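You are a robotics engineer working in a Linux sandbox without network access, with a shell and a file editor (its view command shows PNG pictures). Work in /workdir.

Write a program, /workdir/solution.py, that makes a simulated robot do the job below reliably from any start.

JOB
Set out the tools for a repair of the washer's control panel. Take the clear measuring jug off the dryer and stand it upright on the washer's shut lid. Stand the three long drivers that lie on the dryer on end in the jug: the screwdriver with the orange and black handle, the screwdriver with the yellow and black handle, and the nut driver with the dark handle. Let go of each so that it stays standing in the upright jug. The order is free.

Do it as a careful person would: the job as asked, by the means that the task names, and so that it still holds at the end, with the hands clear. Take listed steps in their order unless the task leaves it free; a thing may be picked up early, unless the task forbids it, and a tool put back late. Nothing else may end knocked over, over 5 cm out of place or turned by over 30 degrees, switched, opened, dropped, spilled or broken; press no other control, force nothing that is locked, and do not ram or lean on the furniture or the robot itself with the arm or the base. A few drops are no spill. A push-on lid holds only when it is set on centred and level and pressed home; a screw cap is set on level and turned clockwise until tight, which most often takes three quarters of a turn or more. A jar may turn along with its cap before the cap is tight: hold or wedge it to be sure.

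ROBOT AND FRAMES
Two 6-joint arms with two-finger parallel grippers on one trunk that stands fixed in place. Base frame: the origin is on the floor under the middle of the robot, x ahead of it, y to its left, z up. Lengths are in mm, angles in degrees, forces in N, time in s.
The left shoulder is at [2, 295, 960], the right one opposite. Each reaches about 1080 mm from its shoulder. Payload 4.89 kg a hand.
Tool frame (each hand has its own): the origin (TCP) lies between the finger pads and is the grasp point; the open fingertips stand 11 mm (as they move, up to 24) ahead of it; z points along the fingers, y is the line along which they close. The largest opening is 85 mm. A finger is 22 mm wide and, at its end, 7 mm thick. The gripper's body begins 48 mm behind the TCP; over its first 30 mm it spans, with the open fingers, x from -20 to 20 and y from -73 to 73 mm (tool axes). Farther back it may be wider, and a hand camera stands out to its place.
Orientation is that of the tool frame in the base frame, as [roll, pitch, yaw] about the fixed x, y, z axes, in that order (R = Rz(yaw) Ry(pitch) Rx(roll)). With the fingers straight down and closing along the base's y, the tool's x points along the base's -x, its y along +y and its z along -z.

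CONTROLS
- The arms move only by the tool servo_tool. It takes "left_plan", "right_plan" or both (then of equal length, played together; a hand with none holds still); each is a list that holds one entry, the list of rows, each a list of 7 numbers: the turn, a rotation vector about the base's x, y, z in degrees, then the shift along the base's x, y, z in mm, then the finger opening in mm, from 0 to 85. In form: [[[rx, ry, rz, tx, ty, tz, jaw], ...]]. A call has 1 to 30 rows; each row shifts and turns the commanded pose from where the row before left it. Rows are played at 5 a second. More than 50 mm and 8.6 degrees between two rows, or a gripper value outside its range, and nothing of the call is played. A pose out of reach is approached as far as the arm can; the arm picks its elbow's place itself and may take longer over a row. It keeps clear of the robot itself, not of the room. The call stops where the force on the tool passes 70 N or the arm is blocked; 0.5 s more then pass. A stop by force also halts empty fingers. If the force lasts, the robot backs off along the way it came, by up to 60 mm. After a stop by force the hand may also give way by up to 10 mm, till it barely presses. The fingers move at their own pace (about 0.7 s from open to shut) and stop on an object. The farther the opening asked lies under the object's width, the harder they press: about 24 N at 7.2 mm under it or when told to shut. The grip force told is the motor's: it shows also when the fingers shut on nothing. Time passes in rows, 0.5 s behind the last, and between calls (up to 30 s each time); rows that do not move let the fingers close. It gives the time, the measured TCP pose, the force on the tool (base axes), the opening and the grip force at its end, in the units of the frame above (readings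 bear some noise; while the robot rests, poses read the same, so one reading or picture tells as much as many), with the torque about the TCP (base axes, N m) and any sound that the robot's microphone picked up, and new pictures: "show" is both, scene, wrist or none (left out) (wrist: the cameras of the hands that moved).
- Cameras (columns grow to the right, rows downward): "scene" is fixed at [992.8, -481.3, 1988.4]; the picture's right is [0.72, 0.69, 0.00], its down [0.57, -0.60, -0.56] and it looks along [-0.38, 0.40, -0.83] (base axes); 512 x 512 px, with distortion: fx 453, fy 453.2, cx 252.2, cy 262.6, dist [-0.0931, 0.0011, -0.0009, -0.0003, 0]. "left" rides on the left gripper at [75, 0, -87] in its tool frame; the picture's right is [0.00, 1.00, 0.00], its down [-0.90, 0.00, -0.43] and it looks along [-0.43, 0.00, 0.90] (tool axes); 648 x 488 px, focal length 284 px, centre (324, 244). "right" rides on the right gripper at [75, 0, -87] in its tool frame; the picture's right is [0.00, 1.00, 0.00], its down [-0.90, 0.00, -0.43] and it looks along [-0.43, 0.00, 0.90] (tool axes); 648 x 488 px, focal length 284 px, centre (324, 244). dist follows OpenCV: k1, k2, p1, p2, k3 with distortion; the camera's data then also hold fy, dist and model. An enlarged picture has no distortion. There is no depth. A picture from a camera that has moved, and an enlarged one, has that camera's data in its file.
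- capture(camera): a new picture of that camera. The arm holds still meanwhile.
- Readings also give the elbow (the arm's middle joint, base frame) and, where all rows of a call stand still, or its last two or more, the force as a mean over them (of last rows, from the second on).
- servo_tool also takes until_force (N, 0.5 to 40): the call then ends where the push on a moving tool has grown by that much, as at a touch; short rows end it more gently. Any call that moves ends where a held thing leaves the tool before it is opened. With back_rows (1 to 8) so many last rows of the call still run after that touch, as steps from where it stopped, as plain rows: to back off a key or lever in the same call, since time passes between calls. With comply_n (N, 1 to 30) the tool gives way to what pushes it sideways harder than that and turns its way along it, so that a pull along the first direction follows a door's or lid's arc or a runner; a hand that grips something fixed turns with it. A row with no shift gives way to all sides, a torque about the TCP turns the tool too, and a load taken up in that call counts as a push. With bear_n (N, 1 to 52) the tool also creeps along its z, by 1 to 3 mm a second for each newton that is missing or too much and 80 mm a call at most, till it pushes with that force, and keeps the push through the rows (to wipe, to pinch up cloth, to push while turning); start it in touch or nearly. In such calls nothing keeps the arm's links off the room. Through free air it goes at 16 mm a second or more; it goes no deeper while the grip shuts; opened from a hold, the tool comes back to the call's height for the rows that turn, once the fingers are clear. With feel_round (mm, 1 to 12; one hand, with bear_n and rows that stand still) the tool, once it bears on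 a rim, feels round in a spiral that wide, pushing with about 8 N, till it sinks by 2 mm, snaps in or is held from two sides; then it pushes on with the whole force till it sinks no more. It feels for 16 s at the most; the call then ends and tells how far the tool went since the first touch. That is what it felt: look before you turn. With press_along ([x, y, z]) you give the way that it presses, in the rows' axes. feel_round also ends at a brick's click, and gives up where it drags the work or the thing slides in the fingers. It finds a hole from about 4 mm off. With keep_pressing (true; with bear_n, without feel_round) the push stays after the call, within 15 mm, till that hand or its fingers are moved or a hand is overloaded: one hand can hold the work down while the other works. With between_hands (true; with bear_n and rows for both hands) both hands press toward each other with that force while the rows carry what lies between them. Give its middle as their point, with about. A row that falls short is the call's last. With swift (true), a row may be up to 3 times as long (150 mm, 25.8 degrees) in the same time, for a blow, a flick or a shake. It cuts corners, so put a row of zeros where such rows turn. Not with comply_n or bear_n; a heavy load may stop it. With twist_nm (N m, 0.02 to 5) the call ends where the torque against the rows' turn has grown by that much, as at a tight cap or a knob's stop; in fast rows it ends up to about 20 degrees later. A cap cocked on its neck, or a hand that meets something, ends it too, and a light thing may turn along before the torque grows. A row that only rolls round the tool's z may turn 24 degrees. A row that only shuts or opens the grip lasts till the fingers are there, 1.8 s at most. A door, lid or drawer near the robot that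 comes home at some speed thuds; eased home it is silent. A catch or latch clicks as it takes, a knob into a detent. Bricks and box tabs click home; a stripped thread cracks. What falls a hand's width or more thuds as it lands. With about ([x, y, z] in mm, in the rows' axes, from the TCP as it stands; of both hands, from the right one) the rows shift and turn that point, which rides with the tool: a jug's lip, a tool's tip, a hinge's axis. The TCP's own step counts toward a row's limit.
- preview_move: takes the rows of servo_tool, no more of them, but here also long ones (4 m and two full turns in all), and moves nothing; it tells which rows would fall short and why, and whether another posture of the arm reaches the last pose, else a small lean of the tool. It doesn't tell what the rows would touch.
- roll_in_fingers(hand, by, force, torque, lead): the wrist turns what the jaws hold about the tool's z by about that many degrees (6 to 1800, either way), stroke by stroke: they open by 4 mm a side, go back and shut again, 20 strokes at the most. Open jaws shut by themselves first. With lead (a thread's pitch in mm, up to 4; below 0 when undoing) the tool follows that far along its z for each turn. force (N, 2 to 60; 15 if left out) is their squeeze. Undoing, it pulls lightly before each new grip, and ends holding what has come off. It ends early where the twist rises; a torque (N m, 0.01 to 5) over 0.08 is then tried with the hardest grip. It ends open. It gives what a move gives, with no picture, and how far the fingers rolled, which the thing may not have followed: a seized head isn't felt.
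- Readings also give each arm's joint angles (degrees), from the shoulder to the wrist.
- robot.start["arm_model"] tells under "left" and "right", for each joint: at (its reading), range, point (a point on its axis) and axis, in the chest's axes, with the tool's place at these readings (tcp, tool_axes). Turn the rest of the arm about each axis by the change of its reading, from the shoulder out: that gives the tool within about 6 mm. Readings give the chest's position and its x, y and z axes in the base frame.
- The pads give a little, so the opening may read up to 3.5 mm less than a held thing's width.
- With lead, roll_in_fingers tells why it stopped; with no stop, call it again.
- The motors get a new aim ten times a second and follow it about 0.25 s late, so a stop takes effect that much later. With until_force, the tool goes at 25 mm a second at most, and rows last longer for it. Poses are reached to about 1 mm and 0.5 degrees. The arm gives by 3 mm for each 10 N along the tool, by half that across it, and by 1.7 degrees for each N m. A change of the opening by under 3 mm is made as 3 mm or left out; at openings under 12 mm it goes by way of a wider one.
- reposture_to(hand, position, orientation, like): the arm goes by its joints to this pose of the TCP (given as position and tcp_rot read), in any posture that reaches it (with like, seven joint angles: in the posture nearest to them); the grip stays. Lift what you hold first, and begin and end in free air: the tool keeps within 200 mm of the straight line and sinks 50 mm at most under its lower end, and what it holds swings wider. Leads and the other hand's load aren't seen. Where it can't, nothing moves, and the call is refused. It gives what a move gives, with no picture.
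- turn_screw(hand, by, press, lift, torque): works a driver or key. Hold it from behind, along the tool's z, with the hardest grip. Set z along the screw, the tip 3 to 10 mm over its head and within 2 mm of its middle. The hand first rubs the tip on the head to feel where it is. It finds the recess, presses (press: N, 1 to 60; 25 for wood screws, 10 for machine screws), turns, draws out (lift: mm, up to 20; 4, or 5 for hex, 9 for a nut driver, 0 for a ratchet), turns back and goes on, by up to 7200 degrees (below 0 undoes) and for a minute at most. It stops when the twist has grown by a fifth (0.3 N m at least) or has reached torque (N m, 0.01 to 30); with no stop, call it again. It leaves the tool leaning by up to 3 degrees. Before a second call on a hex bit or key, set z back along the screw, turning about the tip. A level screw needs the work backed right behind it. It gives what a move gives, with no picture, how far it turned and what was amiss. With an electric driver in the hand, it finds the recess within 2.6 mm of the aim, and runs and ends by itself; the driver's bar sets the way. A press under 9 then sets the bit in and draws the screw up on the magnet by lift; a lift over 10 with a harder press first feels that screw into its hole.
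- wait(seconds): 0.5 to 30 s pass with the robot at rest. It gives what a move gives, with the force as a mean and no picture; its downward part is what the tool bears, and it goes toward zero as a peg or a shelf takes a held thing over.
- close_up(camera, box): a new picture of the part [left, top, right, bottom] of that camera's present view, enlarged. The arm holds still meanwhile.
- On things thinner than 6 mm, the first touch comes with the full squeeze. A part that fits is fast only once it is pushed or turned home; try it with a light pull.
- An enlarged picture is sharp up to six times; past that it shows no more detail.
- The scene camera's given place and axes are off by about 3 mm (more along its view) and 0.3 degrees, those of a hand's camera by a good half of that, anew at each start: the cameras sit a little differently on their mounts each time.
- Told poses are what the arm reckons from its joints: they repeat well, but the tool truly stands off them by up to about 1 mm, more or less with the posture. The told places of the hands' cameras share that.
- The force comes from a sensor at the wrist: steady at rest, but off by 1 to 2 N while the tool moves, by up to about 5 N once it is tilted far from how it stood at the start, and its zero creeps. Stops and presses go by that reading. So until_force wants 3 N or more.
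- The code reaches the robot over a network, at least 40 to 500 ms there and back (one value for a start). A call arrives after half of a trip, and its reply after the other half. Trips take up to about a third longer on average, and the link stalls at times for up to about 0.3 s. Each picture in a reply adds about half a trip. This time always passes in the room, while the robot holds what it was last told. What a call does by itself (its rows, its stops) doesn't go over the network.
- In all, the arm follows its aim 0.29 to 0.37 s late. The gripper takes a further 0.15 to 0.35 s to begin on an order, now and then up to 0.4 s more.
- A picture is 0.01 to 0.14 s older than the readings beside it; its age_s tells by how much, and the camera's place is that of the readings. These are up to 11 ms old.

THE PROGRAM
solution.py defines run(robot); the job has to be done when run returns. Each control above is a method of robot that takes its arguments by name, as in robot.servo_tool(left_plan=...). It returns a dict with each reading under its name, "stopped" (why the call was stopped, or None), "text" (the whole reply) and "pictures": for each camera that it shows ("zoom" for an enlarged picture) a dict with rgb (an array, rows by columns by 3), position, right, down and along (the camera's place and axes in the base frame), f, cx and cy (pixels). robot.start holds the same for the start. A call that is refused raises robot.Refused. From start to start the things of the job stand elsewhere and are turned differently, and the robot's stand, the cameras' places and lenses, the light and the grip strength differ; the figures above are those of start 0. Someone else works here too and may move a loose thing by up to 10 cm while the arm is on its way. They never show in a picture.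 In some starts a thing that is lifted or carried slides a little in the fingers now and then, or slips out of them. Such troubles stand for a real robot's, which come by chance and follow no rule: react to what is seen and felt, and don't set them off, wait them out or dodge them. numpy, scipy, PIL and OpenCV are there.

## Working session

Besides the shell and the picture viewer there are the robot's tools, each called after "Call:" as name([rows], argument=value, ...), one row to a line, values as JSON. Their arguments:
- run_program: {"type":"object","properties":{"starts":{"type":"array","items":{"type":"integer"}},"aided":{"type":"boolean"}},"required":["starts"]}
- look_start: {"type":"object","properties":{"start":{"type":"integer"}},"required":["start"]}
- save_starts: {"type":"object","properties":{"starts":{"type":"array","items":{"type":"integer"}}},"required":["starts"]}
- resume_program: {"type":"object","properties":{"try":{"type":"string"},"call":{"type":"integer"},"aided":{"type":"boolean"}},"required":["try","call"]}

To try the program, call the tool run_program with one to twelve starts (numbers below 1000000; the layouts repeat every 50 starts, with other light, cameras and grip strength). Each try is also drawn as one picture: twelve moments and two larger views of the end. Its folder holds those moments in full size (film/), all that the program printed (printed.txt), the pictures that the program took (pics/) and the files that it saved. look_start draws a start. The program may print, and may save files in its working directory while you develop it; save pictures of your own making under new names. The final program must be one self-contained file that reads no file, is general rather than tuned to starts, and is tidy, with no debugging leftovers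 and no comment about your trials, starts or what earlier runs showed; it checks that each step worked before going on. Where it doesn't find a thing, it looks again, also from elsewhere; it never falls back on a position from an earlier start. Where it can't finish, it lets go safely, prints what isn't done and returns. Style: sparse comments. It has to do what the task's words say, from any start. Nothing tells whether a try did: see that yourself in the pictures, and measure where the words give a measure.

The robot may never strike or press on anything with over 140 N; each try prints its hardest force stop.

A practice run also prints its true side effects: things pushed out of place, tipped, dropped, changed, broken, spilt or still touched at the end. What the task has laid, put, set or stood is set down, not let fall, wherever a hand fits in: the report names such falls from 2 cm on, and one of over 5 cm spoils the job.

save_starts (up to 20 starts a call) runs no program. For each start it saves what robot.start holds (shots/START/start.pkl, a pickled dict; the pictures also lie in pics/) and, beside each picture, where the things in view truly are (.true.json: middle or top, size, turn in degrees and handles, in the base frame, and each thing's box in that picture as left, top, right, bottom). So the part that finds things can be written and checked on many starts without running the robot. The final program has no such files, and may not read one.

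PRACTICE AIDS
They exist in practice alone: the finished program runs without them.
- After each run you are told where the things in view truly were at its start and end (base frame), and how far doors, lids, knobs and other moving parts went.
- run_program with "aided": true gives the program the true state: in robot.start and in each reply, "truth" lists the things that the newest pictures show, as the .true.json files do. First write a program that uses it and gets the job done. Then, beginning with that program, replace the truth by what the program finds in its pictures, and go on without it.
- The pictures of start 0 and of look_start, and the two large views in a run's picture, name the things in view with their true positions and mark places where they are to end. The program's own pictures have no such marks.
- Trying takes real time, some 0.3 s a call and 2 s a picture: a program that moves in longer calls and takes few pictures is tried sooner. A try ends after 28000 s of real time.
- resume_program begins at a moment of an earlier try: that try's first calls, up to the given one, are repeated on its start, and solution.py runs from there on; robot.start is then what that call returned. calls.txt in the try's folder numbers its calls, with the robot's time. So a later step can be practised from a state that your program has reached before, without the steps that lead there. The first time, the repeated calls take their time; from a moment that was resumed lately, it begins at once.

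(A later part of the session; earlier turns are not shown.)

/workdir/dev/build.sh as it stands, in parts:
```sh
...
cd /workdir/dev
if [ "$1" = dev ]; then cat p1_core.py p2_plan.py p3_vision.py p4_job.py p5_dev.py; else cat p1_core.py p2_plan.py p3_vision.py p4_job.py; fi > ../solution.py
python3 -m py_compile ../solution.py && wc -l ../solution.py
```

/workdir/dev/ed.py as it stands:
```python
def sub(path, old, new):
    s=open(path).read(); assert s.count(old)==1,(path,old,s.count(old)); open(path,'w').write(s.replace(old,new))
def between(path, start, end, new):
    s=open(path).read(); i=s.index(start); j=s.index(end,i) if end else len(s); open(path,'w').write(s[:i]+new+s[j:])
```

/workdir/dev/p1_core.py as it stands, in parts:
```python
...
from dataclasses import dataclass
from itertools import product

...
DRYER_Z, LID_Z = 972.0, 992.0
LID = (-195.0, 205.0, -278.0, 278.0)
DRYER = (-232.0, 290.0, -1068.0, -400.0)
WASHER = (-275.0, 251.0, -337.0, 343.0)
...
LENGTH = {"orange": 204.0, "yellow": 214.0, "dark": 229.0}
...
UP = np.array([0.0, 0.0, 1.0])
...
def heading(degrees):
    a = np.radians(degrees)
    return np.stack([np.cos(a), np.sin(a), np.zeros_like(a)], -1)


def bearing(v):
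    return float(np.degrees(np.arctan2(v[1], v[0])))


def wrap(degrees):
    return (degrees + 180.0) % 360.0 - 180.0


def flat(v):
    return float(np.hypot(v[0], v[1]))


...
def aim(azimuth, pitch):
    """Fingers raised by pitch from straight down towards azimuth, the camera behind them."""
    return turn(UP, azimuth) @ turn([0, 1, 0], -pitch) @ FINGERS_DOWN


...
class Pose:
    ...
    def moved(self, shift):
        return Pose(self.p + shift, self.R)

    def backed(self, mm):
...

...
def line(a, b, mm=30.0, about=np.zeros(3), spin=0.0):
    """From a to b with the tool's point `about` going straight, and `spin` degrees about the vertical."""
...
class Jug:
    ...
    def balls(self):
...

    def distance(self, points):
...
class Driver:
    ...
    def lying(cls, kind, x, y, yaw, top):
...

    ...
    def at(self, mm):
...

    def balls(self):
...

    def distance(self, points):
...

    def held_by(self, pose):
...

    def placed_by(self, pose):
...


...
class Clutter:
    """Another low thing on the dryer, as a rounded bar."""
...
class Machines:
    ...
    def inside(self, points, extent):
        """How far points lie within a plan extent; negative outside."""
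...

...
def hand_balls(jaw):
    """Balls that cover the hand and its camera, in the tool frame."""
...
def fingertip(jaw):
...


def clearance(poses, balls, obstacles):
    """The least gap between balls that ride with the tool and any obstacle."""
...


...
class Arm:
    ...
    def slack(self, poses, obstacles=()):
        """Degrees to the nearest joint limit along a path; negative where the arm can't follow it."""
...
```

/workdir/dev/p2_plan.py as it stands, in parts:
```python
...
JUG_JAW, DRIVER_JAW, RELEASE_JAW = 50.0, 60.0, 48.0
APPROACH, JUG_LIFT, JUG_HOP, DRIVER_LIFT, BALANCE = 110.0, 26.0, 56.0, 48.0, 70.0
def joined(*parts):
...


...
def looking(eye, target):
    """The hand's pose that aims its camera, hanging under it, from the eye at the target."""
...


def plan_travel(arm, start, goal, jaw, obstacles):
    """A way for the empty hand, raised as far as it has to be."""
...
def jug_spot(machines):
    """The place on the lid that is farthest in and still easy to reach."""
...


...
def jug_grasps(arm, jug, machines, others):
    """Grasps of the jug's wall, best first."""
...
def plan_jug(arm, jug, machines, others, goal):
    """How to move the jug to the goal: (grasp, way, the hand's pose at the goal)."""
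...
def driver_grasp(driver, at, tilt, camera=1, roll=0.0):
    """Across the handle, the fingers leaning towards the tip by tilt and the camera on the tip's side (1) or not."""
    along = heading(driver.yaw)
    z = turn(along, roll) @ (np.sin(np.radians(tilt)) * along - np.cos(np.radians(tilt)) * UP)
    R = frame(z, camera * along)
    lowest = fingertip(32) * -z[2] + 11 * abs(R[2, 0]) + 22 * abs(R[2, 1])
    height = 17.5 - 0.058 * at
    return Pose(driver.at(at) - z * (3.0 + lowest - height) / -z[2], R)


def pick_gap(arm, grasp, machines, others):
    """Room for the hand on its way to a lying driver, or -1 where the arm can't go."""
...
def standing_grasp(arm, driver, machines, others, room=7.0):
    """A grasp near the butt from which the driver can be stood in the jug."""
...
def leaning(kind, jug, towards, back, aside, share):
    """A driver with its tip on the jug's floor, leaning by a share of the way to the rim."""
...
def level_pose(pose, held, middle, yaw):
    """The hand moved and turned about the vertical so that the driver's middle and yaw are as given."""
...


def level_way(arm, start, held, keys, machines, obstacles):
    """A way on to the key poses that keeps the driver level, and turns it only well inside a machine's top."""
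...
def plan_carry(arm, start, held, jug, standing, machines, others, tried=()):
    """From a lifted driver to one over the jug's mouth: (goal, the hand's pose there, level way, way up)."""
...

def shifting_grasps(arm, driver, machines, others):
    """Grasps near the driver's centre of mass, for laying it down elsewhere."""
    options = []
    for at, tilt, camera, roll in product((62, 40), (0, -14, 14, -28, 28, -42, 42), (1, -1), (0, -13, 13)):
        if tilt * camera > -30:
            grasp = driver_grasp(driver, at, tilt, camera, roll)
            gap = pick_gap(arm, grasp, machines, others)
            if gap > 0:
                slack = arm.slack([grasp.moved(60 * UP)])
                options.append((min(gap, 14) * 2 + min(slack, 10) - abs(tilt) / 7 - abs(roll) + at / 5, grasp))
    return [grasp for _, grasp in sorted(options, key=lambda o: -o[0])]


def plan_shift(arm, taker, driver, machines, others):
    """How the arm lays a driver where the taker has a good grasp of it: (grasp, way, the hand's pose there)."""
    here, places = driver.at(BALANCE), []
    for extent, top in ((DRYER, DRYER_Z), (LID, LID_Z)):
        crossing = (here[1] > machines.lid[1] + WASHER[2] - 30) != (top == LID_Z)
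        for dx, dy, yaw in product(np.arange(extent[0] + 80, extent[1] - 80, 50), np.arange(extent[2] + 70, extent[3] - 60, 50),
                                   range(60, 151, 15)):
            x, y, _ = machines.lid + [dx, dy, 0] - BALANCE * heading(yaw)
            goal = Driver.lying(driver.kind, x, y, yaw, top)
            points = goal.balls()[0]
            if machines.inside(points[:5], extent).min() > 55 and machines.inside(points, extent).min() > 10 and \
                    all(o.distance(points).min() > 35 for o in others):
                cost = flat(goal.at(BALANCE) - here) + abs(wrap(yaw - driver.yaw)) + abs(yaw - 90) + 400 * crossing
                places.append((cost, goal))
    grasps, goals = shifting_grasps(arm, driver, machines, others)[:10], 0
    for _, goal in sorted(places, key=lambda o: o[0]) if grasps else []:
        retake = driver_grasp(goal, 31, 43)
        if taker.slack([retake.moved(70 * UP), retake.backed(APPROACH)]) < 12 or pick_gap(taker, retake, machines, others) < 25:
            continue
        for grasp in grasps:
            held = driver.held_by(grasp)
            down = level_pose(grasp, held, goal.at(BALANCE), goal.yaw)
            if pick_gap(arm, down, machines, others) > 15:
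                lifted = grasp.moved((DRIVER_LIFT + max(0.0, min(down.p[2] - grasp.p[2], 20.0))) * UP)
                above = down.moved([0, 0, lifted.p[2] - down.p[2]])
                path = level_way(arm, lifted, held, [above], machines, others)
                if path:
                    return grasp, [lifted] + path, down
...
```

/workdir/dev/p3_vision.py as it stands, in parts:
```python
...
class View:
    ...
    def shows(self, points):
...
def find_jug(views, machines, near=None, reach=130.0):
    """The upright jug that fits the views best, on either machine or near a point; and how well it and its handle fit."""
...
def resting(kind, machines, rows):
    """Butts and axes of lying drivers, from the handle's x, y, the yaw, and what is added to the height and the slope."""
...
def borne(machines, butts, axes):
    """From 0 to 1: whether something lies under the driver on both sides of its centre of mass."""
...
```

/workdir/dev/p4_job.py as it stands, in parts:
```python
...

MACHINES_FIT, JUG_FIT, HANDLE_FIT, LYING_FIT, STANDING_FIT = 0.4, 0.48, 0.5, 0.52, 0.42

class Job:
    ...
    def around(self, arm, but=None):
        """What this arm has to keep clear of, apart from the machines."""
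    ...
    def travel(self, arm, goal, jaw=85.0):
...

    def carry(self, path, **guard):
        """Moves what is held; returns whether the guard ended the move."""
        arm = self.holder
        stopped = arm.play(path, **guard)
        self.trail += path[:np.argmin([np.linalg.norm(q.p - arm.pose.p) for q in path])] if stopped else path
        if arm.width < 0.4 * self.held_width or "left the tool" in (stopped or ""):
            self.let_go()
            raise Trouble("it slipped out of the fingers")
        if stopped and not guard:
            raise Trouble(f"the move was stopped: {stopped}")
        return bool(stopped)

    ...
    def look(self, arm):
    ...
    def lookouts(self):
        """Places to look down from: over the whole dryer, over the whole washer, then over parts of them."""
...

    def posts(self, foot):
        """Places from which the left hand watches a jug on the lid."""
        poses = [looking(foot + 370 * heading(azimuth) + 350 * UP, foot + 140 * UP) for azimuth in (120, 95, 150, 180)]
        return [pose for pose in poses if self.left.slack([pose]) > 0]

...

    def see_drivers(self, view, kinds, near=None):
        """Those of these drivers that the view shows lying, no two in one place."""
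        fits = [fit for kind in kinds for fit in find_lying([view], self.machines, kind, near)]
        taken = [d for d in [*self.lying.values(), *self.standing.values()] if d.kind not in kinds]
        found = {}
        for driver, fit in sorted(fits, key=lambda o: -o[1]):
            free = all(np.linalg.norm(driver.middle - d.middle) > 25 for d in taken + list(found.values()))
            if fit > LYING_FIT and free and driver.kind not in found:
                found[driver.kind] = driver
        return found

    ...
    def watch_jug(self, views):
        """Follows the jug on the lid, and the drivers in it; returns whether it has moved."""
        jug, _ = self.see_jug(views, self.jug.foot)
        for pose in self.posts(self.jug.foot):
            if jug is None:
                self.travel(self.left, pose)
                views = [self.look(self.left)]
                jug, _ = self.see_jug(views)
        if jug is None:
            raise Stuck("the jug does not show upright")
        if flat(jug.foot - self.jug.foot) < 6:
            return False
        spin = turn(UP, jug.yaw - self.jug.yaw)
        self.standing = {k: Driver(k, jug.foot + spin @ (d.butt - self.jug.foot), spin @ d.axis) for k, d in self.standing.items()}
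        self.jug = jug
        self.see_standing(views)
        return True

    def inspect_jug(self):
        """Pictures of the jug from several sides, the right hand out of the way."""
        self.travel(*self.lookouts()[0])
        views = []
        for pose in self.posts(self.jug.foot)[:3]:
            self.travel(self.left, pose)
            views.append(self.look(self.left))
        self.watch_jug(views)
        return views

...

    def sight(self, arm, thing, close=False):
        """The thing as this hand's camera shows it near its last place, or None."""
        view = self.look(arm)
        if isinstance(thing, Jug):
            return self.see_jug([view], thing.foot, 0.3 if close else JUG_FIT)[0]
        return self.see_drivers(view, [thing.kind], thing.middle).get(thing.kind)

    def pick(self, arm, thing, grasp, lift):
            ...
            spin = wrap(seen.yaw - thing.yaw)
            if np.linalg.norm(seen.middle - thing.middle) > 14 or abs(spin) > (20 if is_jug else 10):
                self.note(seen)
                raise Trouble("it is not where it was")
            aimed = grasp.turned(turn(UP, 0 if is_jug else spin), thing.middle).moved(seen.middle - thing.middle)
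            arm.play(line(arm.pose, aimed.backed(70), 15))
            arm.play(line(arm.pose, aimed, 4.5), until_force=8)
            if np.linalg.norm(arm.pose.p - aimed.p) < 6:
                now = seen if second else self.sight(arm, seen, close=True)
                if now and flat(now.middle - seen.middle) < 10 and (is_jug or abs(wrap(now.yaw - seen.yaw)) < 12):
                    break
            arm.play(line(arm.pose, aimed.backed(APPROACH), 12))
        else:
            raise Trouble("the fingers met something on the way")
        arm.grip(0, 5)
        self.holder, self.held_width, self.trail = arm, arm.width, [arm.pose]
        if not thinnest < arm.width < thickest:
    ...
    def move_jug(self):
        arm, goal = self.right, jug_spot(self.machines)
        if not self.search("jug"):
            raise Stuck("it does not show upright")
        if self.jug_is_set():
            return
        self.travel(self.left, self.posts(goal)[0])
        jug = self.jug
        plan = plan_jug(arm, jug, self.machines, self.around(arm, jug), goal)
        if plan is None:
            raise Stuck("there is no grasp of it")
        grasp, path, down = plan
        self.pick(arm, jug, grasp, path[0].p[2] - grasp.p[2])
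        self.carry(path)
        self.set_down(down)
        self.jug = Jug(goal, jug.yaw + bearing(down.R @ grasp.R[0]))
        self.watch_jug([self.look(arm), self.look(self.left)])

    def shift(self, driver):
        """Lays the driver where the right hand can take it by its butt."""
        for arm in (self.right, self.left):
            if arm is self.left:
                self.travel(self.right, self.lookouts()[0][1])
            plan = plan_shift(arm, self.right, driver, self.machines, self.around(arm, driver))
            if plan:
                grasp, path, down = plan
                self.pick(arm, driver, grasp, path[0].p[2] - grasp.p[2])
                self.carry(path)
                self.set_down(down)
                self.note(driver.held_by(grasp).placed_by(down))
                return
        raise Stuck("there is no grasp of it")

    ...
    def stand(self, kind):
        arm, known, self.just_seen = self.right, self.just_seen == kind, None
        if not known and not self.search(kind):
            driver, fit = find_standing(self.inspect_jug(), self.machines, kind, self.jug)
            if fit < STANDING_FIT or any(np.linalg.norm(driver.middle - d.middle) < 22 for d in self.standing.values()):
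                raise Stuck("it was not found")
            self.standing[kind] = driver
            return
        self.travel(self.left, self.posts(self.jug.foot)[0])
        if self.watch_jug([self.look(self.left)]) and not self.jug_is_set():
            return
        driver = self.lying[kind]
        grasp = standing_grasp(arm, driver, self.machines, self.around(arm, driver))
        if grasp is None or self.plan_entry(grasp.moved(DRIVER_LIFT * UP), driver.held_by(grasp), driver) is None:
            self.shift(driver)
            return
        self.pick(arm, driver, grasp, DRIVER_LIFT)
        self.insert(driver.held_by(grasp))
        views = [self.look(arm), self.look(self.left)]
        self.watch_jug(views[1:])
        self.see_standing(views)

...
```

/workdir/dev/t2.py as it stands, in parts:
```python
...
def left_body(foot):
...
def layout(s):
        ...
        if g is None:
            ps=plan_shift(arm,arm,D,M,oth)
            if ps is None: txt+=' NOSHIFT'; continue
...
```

View /tmp/m.png

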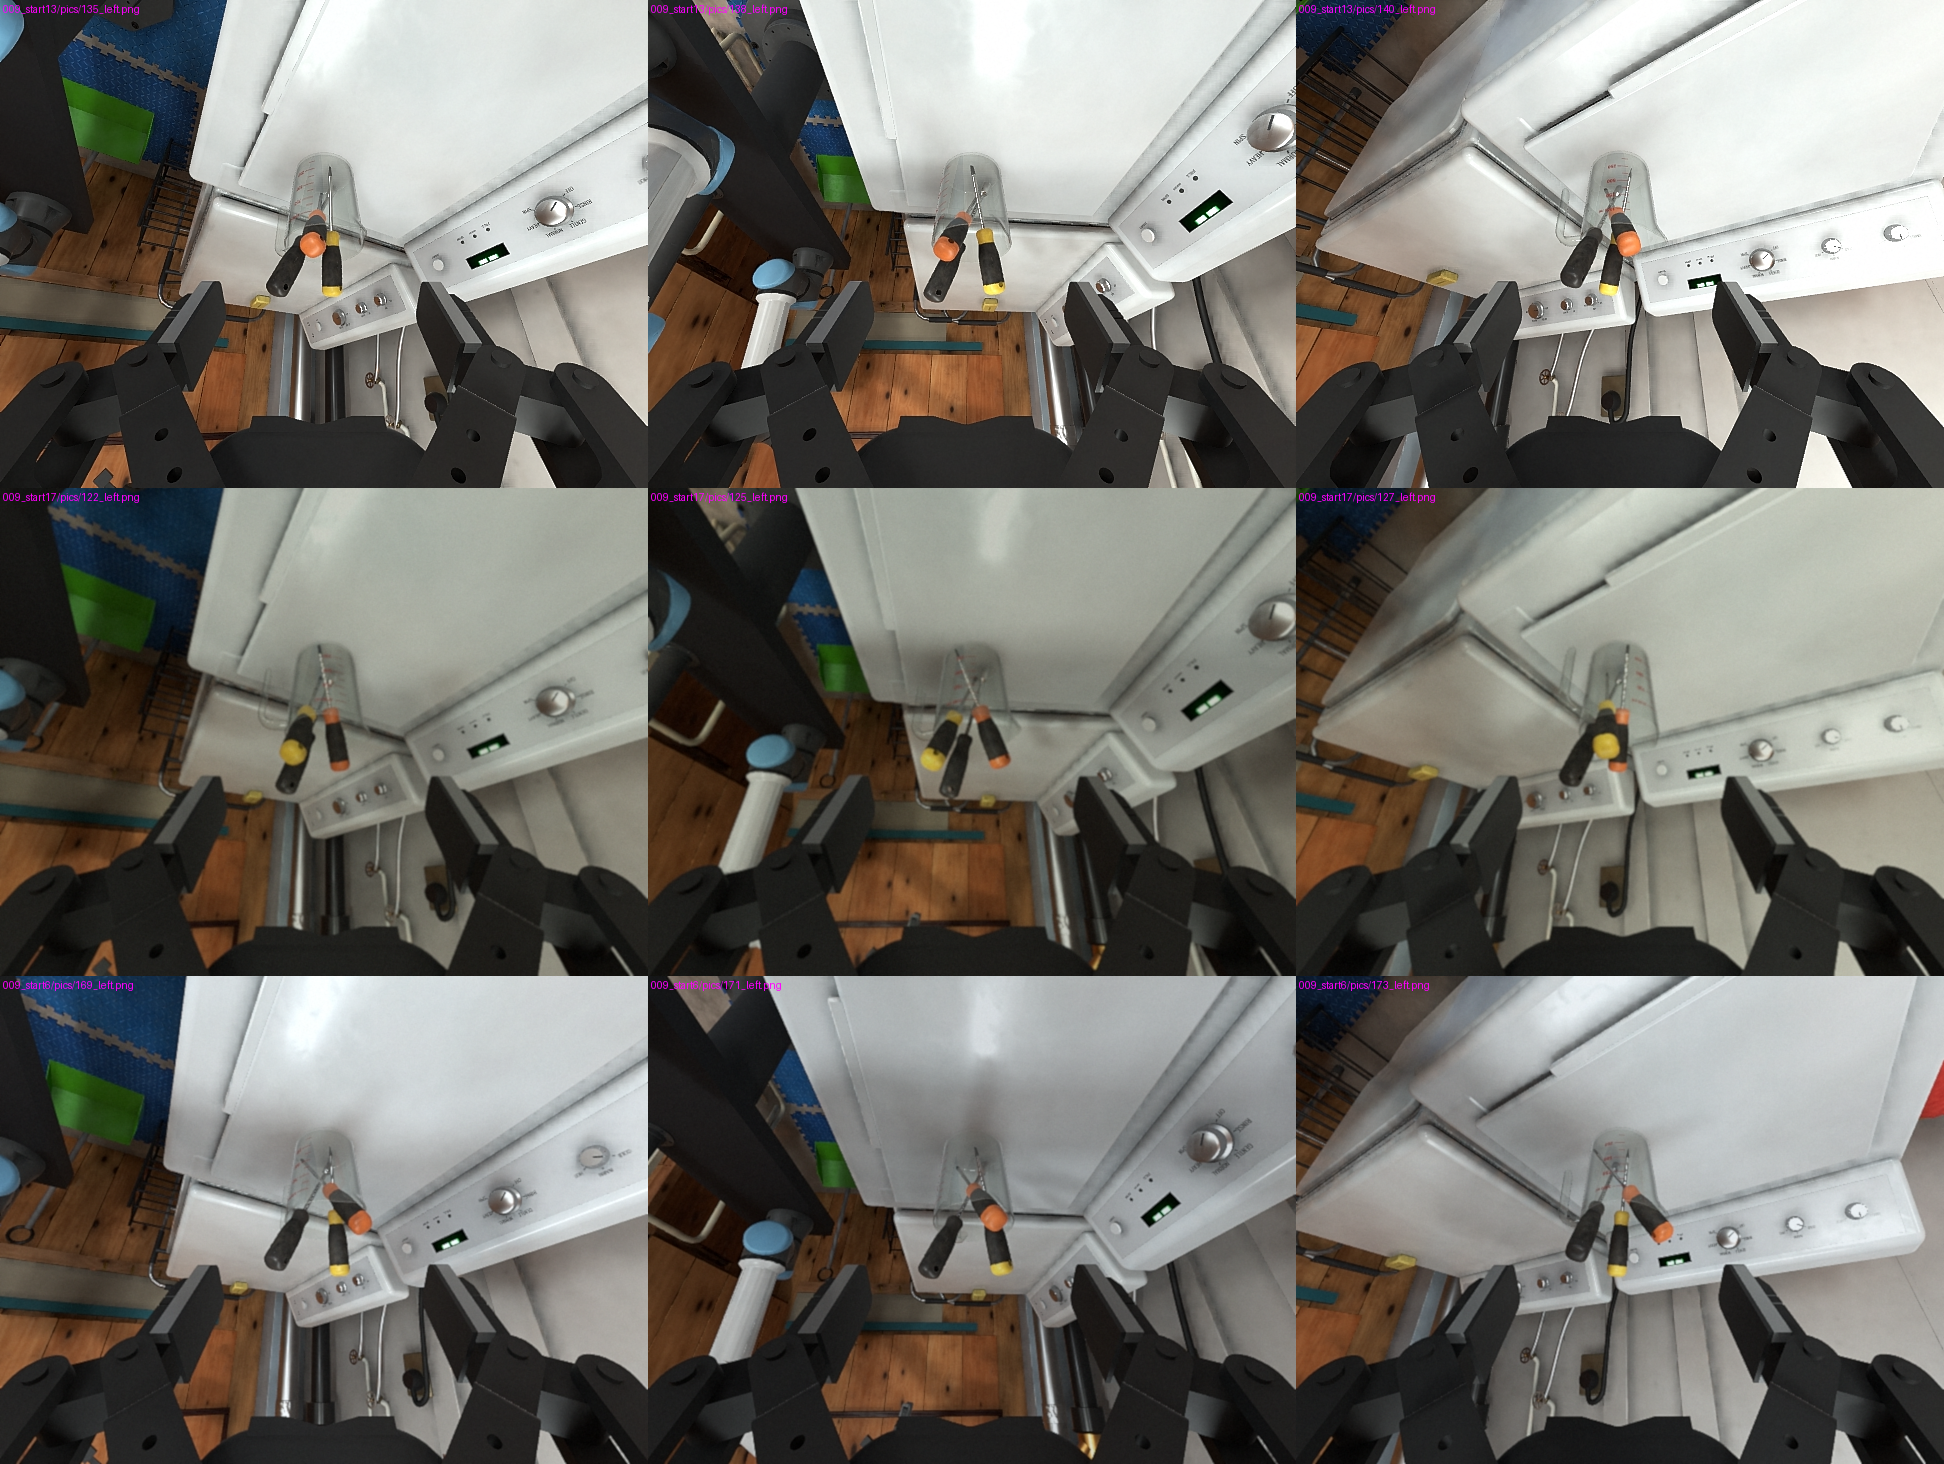

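```bash
cd /workdir/dev && python3 - <<'E'
from ed import *
between('p4_job.py','    def posts(','    def see_drivers(','''    def posts(self, arm, foot):
        """Places from which this hand can watch a jug on the lid."""
        azimuths = (120, 175, 95) if arm is self.left else (250, 230)
        poses = [looking(foot + 370 * heading(azimuth) + 350 * UP, foot + 140 * UP) for azimuth in azimuths]
        return [pose for pose in poses if arm.slack([pose]) > 0]

    def see_jug(self, views, near=None):
        """The jug as the views show it, or None; and how well its handle shows."""
        jug, fit, handle_fit = find_jug(views, self.machines, near)
        stayed = jug is not None and near is not None and flat(jug.foot - near) < 10
        if fit < (JUG_STILL_FIT if stayed else JUG_FIT):
            return None, 0.0
        if handle_fit < HANDLE_FIT and self.jug is not None and flat(jug.foot - self.jug.foot) < 15:
            jug.yaw = self.jug.yaw
        return jug, handle_fit

''')
sub('p4_job.py','MACHINES_FIT, JUG_FIT, HANDLE_FIT, LYING_FIT, STANDING_FIT = 0.4, 0.48, 0.5, 0.52, 0.42','MACHINES_FIT, JUG_FIT, JUG_STILL_FIT, HANDLE_FIT, LYING_FIT, STANDING_FIT = 0.4, 0.48, 0.3, 0.5, 0.52, 0.42')
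sub('p4_job.py','for pose in self.posts(self.jug.foot):\n            if jug is None','for pose in self.posts(self.left, self.jug.foot):\n            if jug is None')
between('p4_job.py','        """Pictures of the jug from several','        self.watch_jug(views)','''        """Pictures of the jug from several sides."""
        views = []
        for arm, count in ((self.right, 1), (self.left, 2)):
            for pose in self.posts(arm, self.jug.foot)[:count]:
                self.travel(arm, pose)
                views.append(self.look(arm))
            self.park(arm)
''')
sub('p4_job.py','''    def carry(self, path, **guard):''','''    def park(self, arm):
        self.travel(arm, next(pose for owner, pose in self.lookouts() if owner is arm))

    def carry(self, path, **guard):''')
sub('p4_job.py','''                self.travel(self.right, self.lookouts()[0][1])
''','''                self.park(self.right)
''')
sub('p4_job.py','def sight(self, arm, thing, close=False):','def sight(self, arm, thing):')
sub('p4_job.py','thing.foot, 0.3 if close else JUG_FIT)[0]','thing.foot)[0]')
sub('p4_job.py','self.sight(arm, seen, close=True)','self.sight(arm, seen)')
sub('p4_job.py','self.posts(goal)[0]','self.posts(self.left, goal)[0]')
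sub('p4_job.py','self.posts(self.jug.foot)[0]','self.posts(self.left, self.jug.foot)[0]')
E
cat > t21.py <<'E'
from t2 import *
from collections import Counter
rng=np.random.default_rng(int(sys.argv[1])); N=int(sys.argv[2])
R,L=Arm(None,'right',{}),Arm(None,'left',{})
def body(side,q): return Arm(None,side,{side+'_position':q.p,side+'_tcp_rot':Rotation.from_matrix(q.R).as_euler('xyz',degrees=True),side+'_grip_width':85}).body
C=Counter()
for n in range(N):
    s=rng.integers(30); T=layout(s); M=T['machines']; goal=jug_spot(M); LB=left_body(goal)
    soap=Clutter(M.lid+[67,-849+rng.uniform(-150,60),-5]+[0,15,0],np.zeros(3),38); soap.b=soap.a-[0,30,0]
    ds=[T[k] for k in LENGTH]
    if min(soap.distance(np.concatenate([d.balls()[0] for d in ds]+[T['jug'].balls()[0]])))<20: soap.a=soap.a+[500,0,0]; soap.b=soap.b+[500,0,0]
    # displaced jug
    for _ in range(100):
        J=Jug(T['jug'].foot+heading(rng.uniform(0,360))*rng.uniform(50,100),T['jug'].yaw+rng.uniform(-40,40))
        p,r=J.balls()
        if M.inside(J.foot,DRYER)>50 and min((o.distance(p)-r).min() for o in ds+[soap])>3 and (M.distance(p[12:])-6).min()>3: break
    t=time.time(); pj=plan_jug(R,J,M,ds+[soap,LB],goal); t=time.time()-t
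    C['jug',pj is not None]+=1
    if pj is None or t>3: print('jug',s,J.foot-M.lid,J.yaw,len(jug_grasps(R,J,M,ds+[soap,LB])),pj is not None,'%.1f'%t)
    else:
        ov=Pose(M.lid+[-185,-735,408],aim(0,13))
        if plan_travel(R,ov,pj[0].backed(APPROACH),85,[M,J,LB,soap]+ds) is None: print('jug travel',s)
    # a driver anywhere
    jug=Jug(goal+heading(rng.uniform(0,360))*rng.uniform(0,10),rng.uniform(0,360))
    k=rng.integers(3); kind=list(LENGTH)[k]; ahead=bearing(goal-R.base)
    standing=[leaning(q,jug,ahead+a+rng.normal()*15,rng.uniform(10,40),rng.uniform(0,12),1) for q,a in zip(list(LENGTH)[:k],(75,-75))]
    rest=ds[k+1:]
    where=rng.choice(['moved','dryer','washer'])
    for _ in range(1000):
        if where=='moved': c=ds[k].middle+heading(rng.uniform(0,360))*rng.uniform(50,100); yaw=ds[k].yaw+rng.uniform(-40,40)
        elif where=='dryer': c=M.lid+[rng.uniform(-232,290),rng.uniform(-1068,-400),0]; yaw=rng.uniform(0,360)
        else: c=goal+[rng.uniform(-200,200),rng.uniform(-220,200),0]; yaw=rng.uniform(0,360)
        b,a=resting(kind,M,np.array([[c[0],c[1],yaw,0,0]])); D=Driver(kind,b[0],a[0]); p,r=D.balls()
        if borne(M,b,a)[0]>0.99 and abs(a[0,2])<0.2 and min((o.distance(p)-r).min() for o in rest+[soap,jug])>1 and max(M.inside(D.at(70),DRYER),M.inside(D.at(70),WASHER))>5 and (p[:,0]-M.lid[0]<(DRYER[1] if where!='washer' else WASHER[1])-10).all(): break
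    oth=rest+[soap,jug]+standing; t=time.time(); res='none'
    ov=Pose(M.lid+[-185,-735,408],aim(0,13)); lo=Pose(M.lid+[-185,20,408],aim(0,13))
    g=standing_grasp(R,D,M,oth+[LB]); arm=R
    if g is not None and plan_carry(R,g.moved(DRIVER_LIFT*UP),D.held_by(g),jug,standing,M,oth+[LB]): res='direct'
    else:
        ps=plan_shift(R,R,D,M,oth+[LB]); res='shift'
        if ps is None: ps=plan_shift(L,R,D,M,oth+[body('right',ov)]); res='left'; arm=L
        if ps is None: res='NONE'
        else:
            g=ps[0]; E=D.held_by(ps[0]).placed_by(ps[2]); g2=standing_grasp(R,E,M,oth+[LB])
            if g2 is None or not plan_carry(R,g2.moved(DRIVER_LIFT*UP),E.held_by(g2),jug,standing,M,oth+[LB]): res+='-NOCARRY'
    if res!='NONE' and plan_travel(arm,ov if arm is R else lo,g.backed(APPROACH),85,[M,D,LB if arm is R else body('right',ov)]+oth) is None: res+='-NOTRAVEL'
    C[where,res]+=1; t=time.time()-t
    if 'NO' in res or t>8: print(where,res,s,kind,'mid-lid',D.middle-M.lid,'mid-jug',D.middle-jug.foot,'yaw %.0f'%D.yaw,'grasps',len(shifting_grasps(R,D,M,oth+[LB])),len(shifting_grasps(L,D,M,oth)),'%.1f'%t,flush=True)
print(sorted(C.items(),key=str))
E
(python3 t21.py 1 110 > /tmp/a.txt &  python3 t21.py 2 110 > /tmp/b.txt; wait); cat /tmp/a.txt /tmp/b.txt
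```

```text
washer NONE 17 yellow mid-lid [109. -14.  15.] mid-jug [194. 172.  15.] yaw 53 grasps 0 38 1.2
washer NONE 19 dark mid-lid [104. -60.  15.] mid-jug [184. 118.  15.] yaw 166 grasps 0 46 14.3
dryer NONE 27 orange mid-lid [ 249. -899.   -5.] mid-jug [ 304. -759.   -5.] yaw 82 grasps 0 0 0.3
washer NONE 5 orange mid-lid [ 69. -98.  15.] mid-jug [ 93. -31.  15.] yaw -159 grasps 0 4 1.9
washer NONE 23 dark mid-lid [ -68. -184.   15.] mid-jug [-18. -80.  15.] yaw -11 grasps 0 0 0.3
washer NONE 23 yellow mid-lid [-5. 43. 15.] mid-jug [ 40. 154.  15.] yaw -174 grasps 0 29 5.3
washer NONE 24 orange mid-lid [-57.  18.  15.] mid-jug [ -9. 124.  15.] yaw -41 grasps 0 40 2.4
washer NONE 7 dark mid-lid [-137. -127.   15.] mid-jug [-75.  11.  15.] yaw 79 grasps 0 0 0.3
washer left 11 dark mid-lid [-164.   48.   15.] mid-jug [-114.  152.   15.] yaw -159 grasps 14 45 20.0
washer left 3 dark mid-lid [-192.   -1.   15.] mid-jug [-125.  136.   15.] yaw 44 grasps 10 66 28.9
washer NONE 24 yellow mid-lid [-97. -32.  15.] mid-jug [-48.  79.  15.] yaw 20 grasps 7 9 22.0
washer NONE 24 orange mid-lid [21.  4. 15.] mid-jug [ 68. 110.  15.] yaw 77 grasps 0 36 9.5
[(('jug', True), 110), ((np.str_('dryer'), 'NONE'), 1), ((np.str_('dryer'), 'direct'), 15), ((np.str_('dryer'), 'shift'), 14), ((np.str_('moved'), 'direct'), 28), ((np.str_('moved'), 'shift'), 13), ((np.str_('washer'), 'NONE'), 9), ((np.str_('washer'), 'direct'), 9), ((np.str_('washer'), 'left'), 5), ((np.str_('washer'), 'shift'), 16)]
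washer left 27 yellow mid-lid [-102.   47.   15.] mid-jug [-35. 192.  15.] yaw -142 grasps 5 67 8.6
dryer NONE 13 yellow mid-lid [ 200. -517.   -5.] mid-jug [ 280. -340.   -5.] yaw -91 grasps 4 2 0.5
washer NONE 28 orange mid-lid [-166.   87.   15.] mid-jug [-117.  195.   15.] yaw 108 grasps 5 67 20.1
washer NONE 17 dark mid-lid [ -30. -114.   15.] mid-jug [51. 64. 15.] yaw 158 grasps 0 0 0.3
washer NONE 19 dark mid-lid [  -4. -120.   15.] mid-jug [70. 51. 15.] yaw 89 grasps 0 12 17.4
washer NONE 1 dark mid-lid [ 14. -72.  15.] mid-jug [103. 106.  15.] yaw 65 grasps 0 31 9.9
washer NONE 13 dark mid-lid [-117.  -21.   15.] mid-jug [-38. 159.  15.] yaw 131 grasps 0 55 13.3
[(('jug', True), 110), ((np.str_('dryer'), 'NONE'), 1), ((np.str_('dryer'), 'direct'), 19), ((np.str_('dryer'), 'shift'), 14), ((np.str_('moved'), 'direct'), 24), ((np.str_('moved'), 'shift'), 12), ((np.str_('washer'), 'NONE'), 5), ((np.str_('washer'), 'direct'), 11), ((np.str_('washer'), 'left'), 11), ((np.str_('washer'), 'shift'), 13)]
```

```bash
cd /workdir/dev && python3 - <<'E'
from ed import *
between('p2_plan.py','def shifting_grasps(',None,'''def shifting_grasps(arm, driver, machines, others):
    """Grasps near the driver's centre of mass, for laying it down elsewhere."""
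    options = []
    for at, tilt, camera, roll in product((62, 40, 24), (0, -14, 14, -28, 28, -42, 42), (1, -1), (0, -13, 13, -22, 22)):
        if tilt * camera > -30:
            grasp = driver_grasp(driver, at, tilt, camera, roll)
            gap = pick_gap(arm, grasp, machines, others)
            if gap > 0:
                slack = arm.slack([grasp.moved(60 * UP)])
                options.append((min(gap, 14) * 2 + min(slack, 10) - abs(tilt) / 7 - abs(roll) + at / 5, grasp))
    return [grasp for _, grasp in sorted(options, key=lambda o: -o[0])]


def resting_places(driver, machines, others, yaws, tops):
    """Free places on these tops to lay the driver, the nearest first."""
    here, places = driver.at(BALANCE), []
    for extent, top in tops:
        crossing = (here[1] > machines.lid[1] + WASHER[2] - 30) != (top == LID_Z)
        for dx, dy, yaw in product(np.arange(extent[0] + 80, extent[1] - 80, 50), np.arange(extent[2] + 70, extent[3] - 60, 50), yaws):
            x, y, _ = machines.lid + [dx, dy, 0] - BALANCE * heading(yaw)
            goal = Driver.lying(driver.kind, x, y, yaw, top)
            points = goal.balls()[0]
            if machines.inside(points[:5], extent).min() > 55 and machines.inside(points, extent).min() > 10 and \\
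                    all(o.distance(points).min() > 35 for o in others) and np.linalg.norm(goal.butt - driver.butt) > 30:
                cost = flat(goal.at(BALANCE) - here) + abs(wrap(yaw - driver.yaw)) + abs(wrap(yaw - 90)) + 400 * crossing
                places.append((cost, goal))
    return [goal for _, goal in sorted(places, key=lambda o: o[0])]


def plan_shift(arm, taker, driver, machines, others, halfway):
    """How the arm lays a driver where the taker can grasp its butt, or halfway: just in the open on the dryer.

    Returns the grasp, the way and the hand's pose at its end."""
    def takeable(goal):
        retakes = [driver_grasp(goal, 62, 0, camera) for camera in (1, -1)] if halfway else [driver_grasp(goal, 31, 43)]
        return any(taker.slack([q.moved(70 * UP), q.backed(APPROACH)]) > 12 and pick_gap(taker, q, machines, others) > 25 for q in retakes)

    grasps = shifting_grasps(arm, driver, machines, others)
    if not grasps:
        return None
    yaws, tops = (range(0, 360, 30), [(DRYER, DRYER_Z)]) if halfway else (range(60, 151, 15), [(DRYER, DRYER_Z), (LID, LID_Z)])
    goals = list(islice(filter(takeable, resting_places(driver, machines, others, yaws, tops)), 40))
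    for lift, goal, grasp in product((DRIVER_LIFT, 280.0)[:1 + halfway], goals, grasps[:6] + grasps[6::6]):
        held = driver.held_by(grasp)
        down = level_pose(grasp, held, goal.at(BALANCE), goal.yaw)
        if pick_gap(arm, down, machines, others) > 15:
            lifted = grasp.moved((lift + np.clip(down.p[2] - grasp.p[2], 0, 20)) * UP)
            above = down.moved([0, 0, lifted.p[2] - down.p[2]])
            if clearance(line(grasp, lifted), joined(hand_balls(32), held.balls()), others) > -2:
                path = level_way(arm, lifted, held, [above], machines, others)
                if path:
                    return grasp, [lifted] + path + line(above, down.moved(DRIVER_LIFT * UP)), down
    return None
''')
sub('p1_core.py','from itertools import product','from itertools import islice, product')
sub('p2_plan.py','''    lowest = fingertip(32) * -z[2] + 11 * abs(R[2, 0]) + 22 * abs(R[2, 1])''','''    lowest = max(fingertip(jaw) * -z[2] + (jaw / 2 + 6) * abs(R[2, 1]) for jaw in (32, DRIVER_JAW)) + 11 * abs(R[2, 0])''')
sub('p4_job.py','''        for arm in (self.right, self.left):
            if arm is self.left:''','''        for halfway, arm in product((False, True), (self.right, self.left)):
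            if arm is self.left:''')
sub('p4_job.py','self.around(arm, driver))\n            if plan:','self.around(arm, driver), halfway)\n            if plan:')
sub('t2.py','plan_shift(arm,arm,D,M,oth)','plan_shift(arm,arm,D,M,oth,False)')
between('t21.py','        ps=plan_shift(R,R','    if res!=','''        res=''; E=D; g=None
        for step in range(3):
            for half,a in product((False,True),(R,L)):
                ps=plan_shift(a,R,E,M,oth+[LB if a is R else body('right',ov)],half)
                if ps: break
            if not ps: res+='NONE'; break
            res+=a.side[0]+'h'*half+'H'*int(ps[1][0].p[2]>1200)+' '
            if g is None: g,arm=ps[0],a
            E=E.held_by(ps[0]).placed_by(ps[2]); g2=standing_grasp(R,E,M,oth+[LB])
            if g2 is not None and plan_carry(R,g2.moved(DRIVER_LIFT*UP),E.held_by(g2),jug,standing,M,oth+[LB]): break
        else: res+='NOEND'
''')
sub('t21.py',"C[where,res]","C[str(where),res]")
sub('t21.py',"t>8","t>20")
E
(python3 t21.py 1 110 > /tmp/a.txt &  python3 t21.py 2 110 > /tmp/b.txt; wait); cat /tmp/a.txt /tmp/b.txt
```

```text
washer lhH r  19 dark mid-lid [104. -60.  15.] mid-jug [184. 118.  15.] yaw 166 grasps 0 108 44.8
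washer lhH r  23 yellow mid-lid [-5. 43. 15.] mid-jug [ 40. 154.  15.] yaw -174 grasps 1 73 21.0
washer lhH  24 orange mid-lid [-57.  18.  15.] mid-jug [ -9. 124.  15.] yaw -41 grasps 0 107 30.8
washer l  3 dark mid-lid [-192.   -1.   15.] mid-jug [-125.  136.   15.] yaw 44 grasps 28 155 21.3
washer lhH  24 yellow mid-lid [-97. -32.  15.] mid-jug [-48.  79.  15.] yaw 20 grasps 23 42 59.9
washer lhH  24 orange mid-lid [21.  4. 15.] mid-jug [ 68. 110.  15.] yaw 77 grasps 0 70 22.5
[(('dryer', 'direct'), 15), (('dryer', 'r '), 15), (('jug', True), 110), (('moved', 'direct'), 28), (('moved', 'r '), 13), (('washer', 'direct'), 9), (('washer', 'l '), 6), (('washer', 'lhH '), 3), (('washer', 'lhH r '), 2), (('washer', 'r '), 18), (('washer', 'rhH '), 1)]
washer NONE 4 orange mid-lid [  29. -130.   15.] mid-jug [ 75. -16.  15.] yaw 112 grasps 9 10 5.0
washer NONE 17 dark mid-lid [ -30. -114.   15.] mid-jug [51. 64. 15.] yaw 158 grasps 0 6 1.5
washer NONE 19 dark mid-lid [  -4. -120.   15.] mid-jug [70. 51. 15.] yaw 89 grasps 0 26 25.9
washer lhH  1 dark mid-lid [ 14. -72.  15.] mid-jug [103. 106.  15.] yaw 65 grasps 0 68 23.9
washer lhH r  13 dark mid-lid [-117.  -21.   15.] mid-jug [-38. 159.  15.] yaw 131 grasps 0 128 49.7
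[(('dryer', 'direct'), 19), (('dryer', 'r '), 14), (('dryer', 'rh r '), 1), (('jug', True), 110), (('moved', 'direct'), 24), (('moved', 'r '), 12), (('washer', 'NONE'), 3), (('washer', 'direct'), 11), (('washer', 'l '), 11), (('washer', 'lhH '), 1), (('washer', 'lhH r '), 1), (('washer', 'r '), 13)]
```

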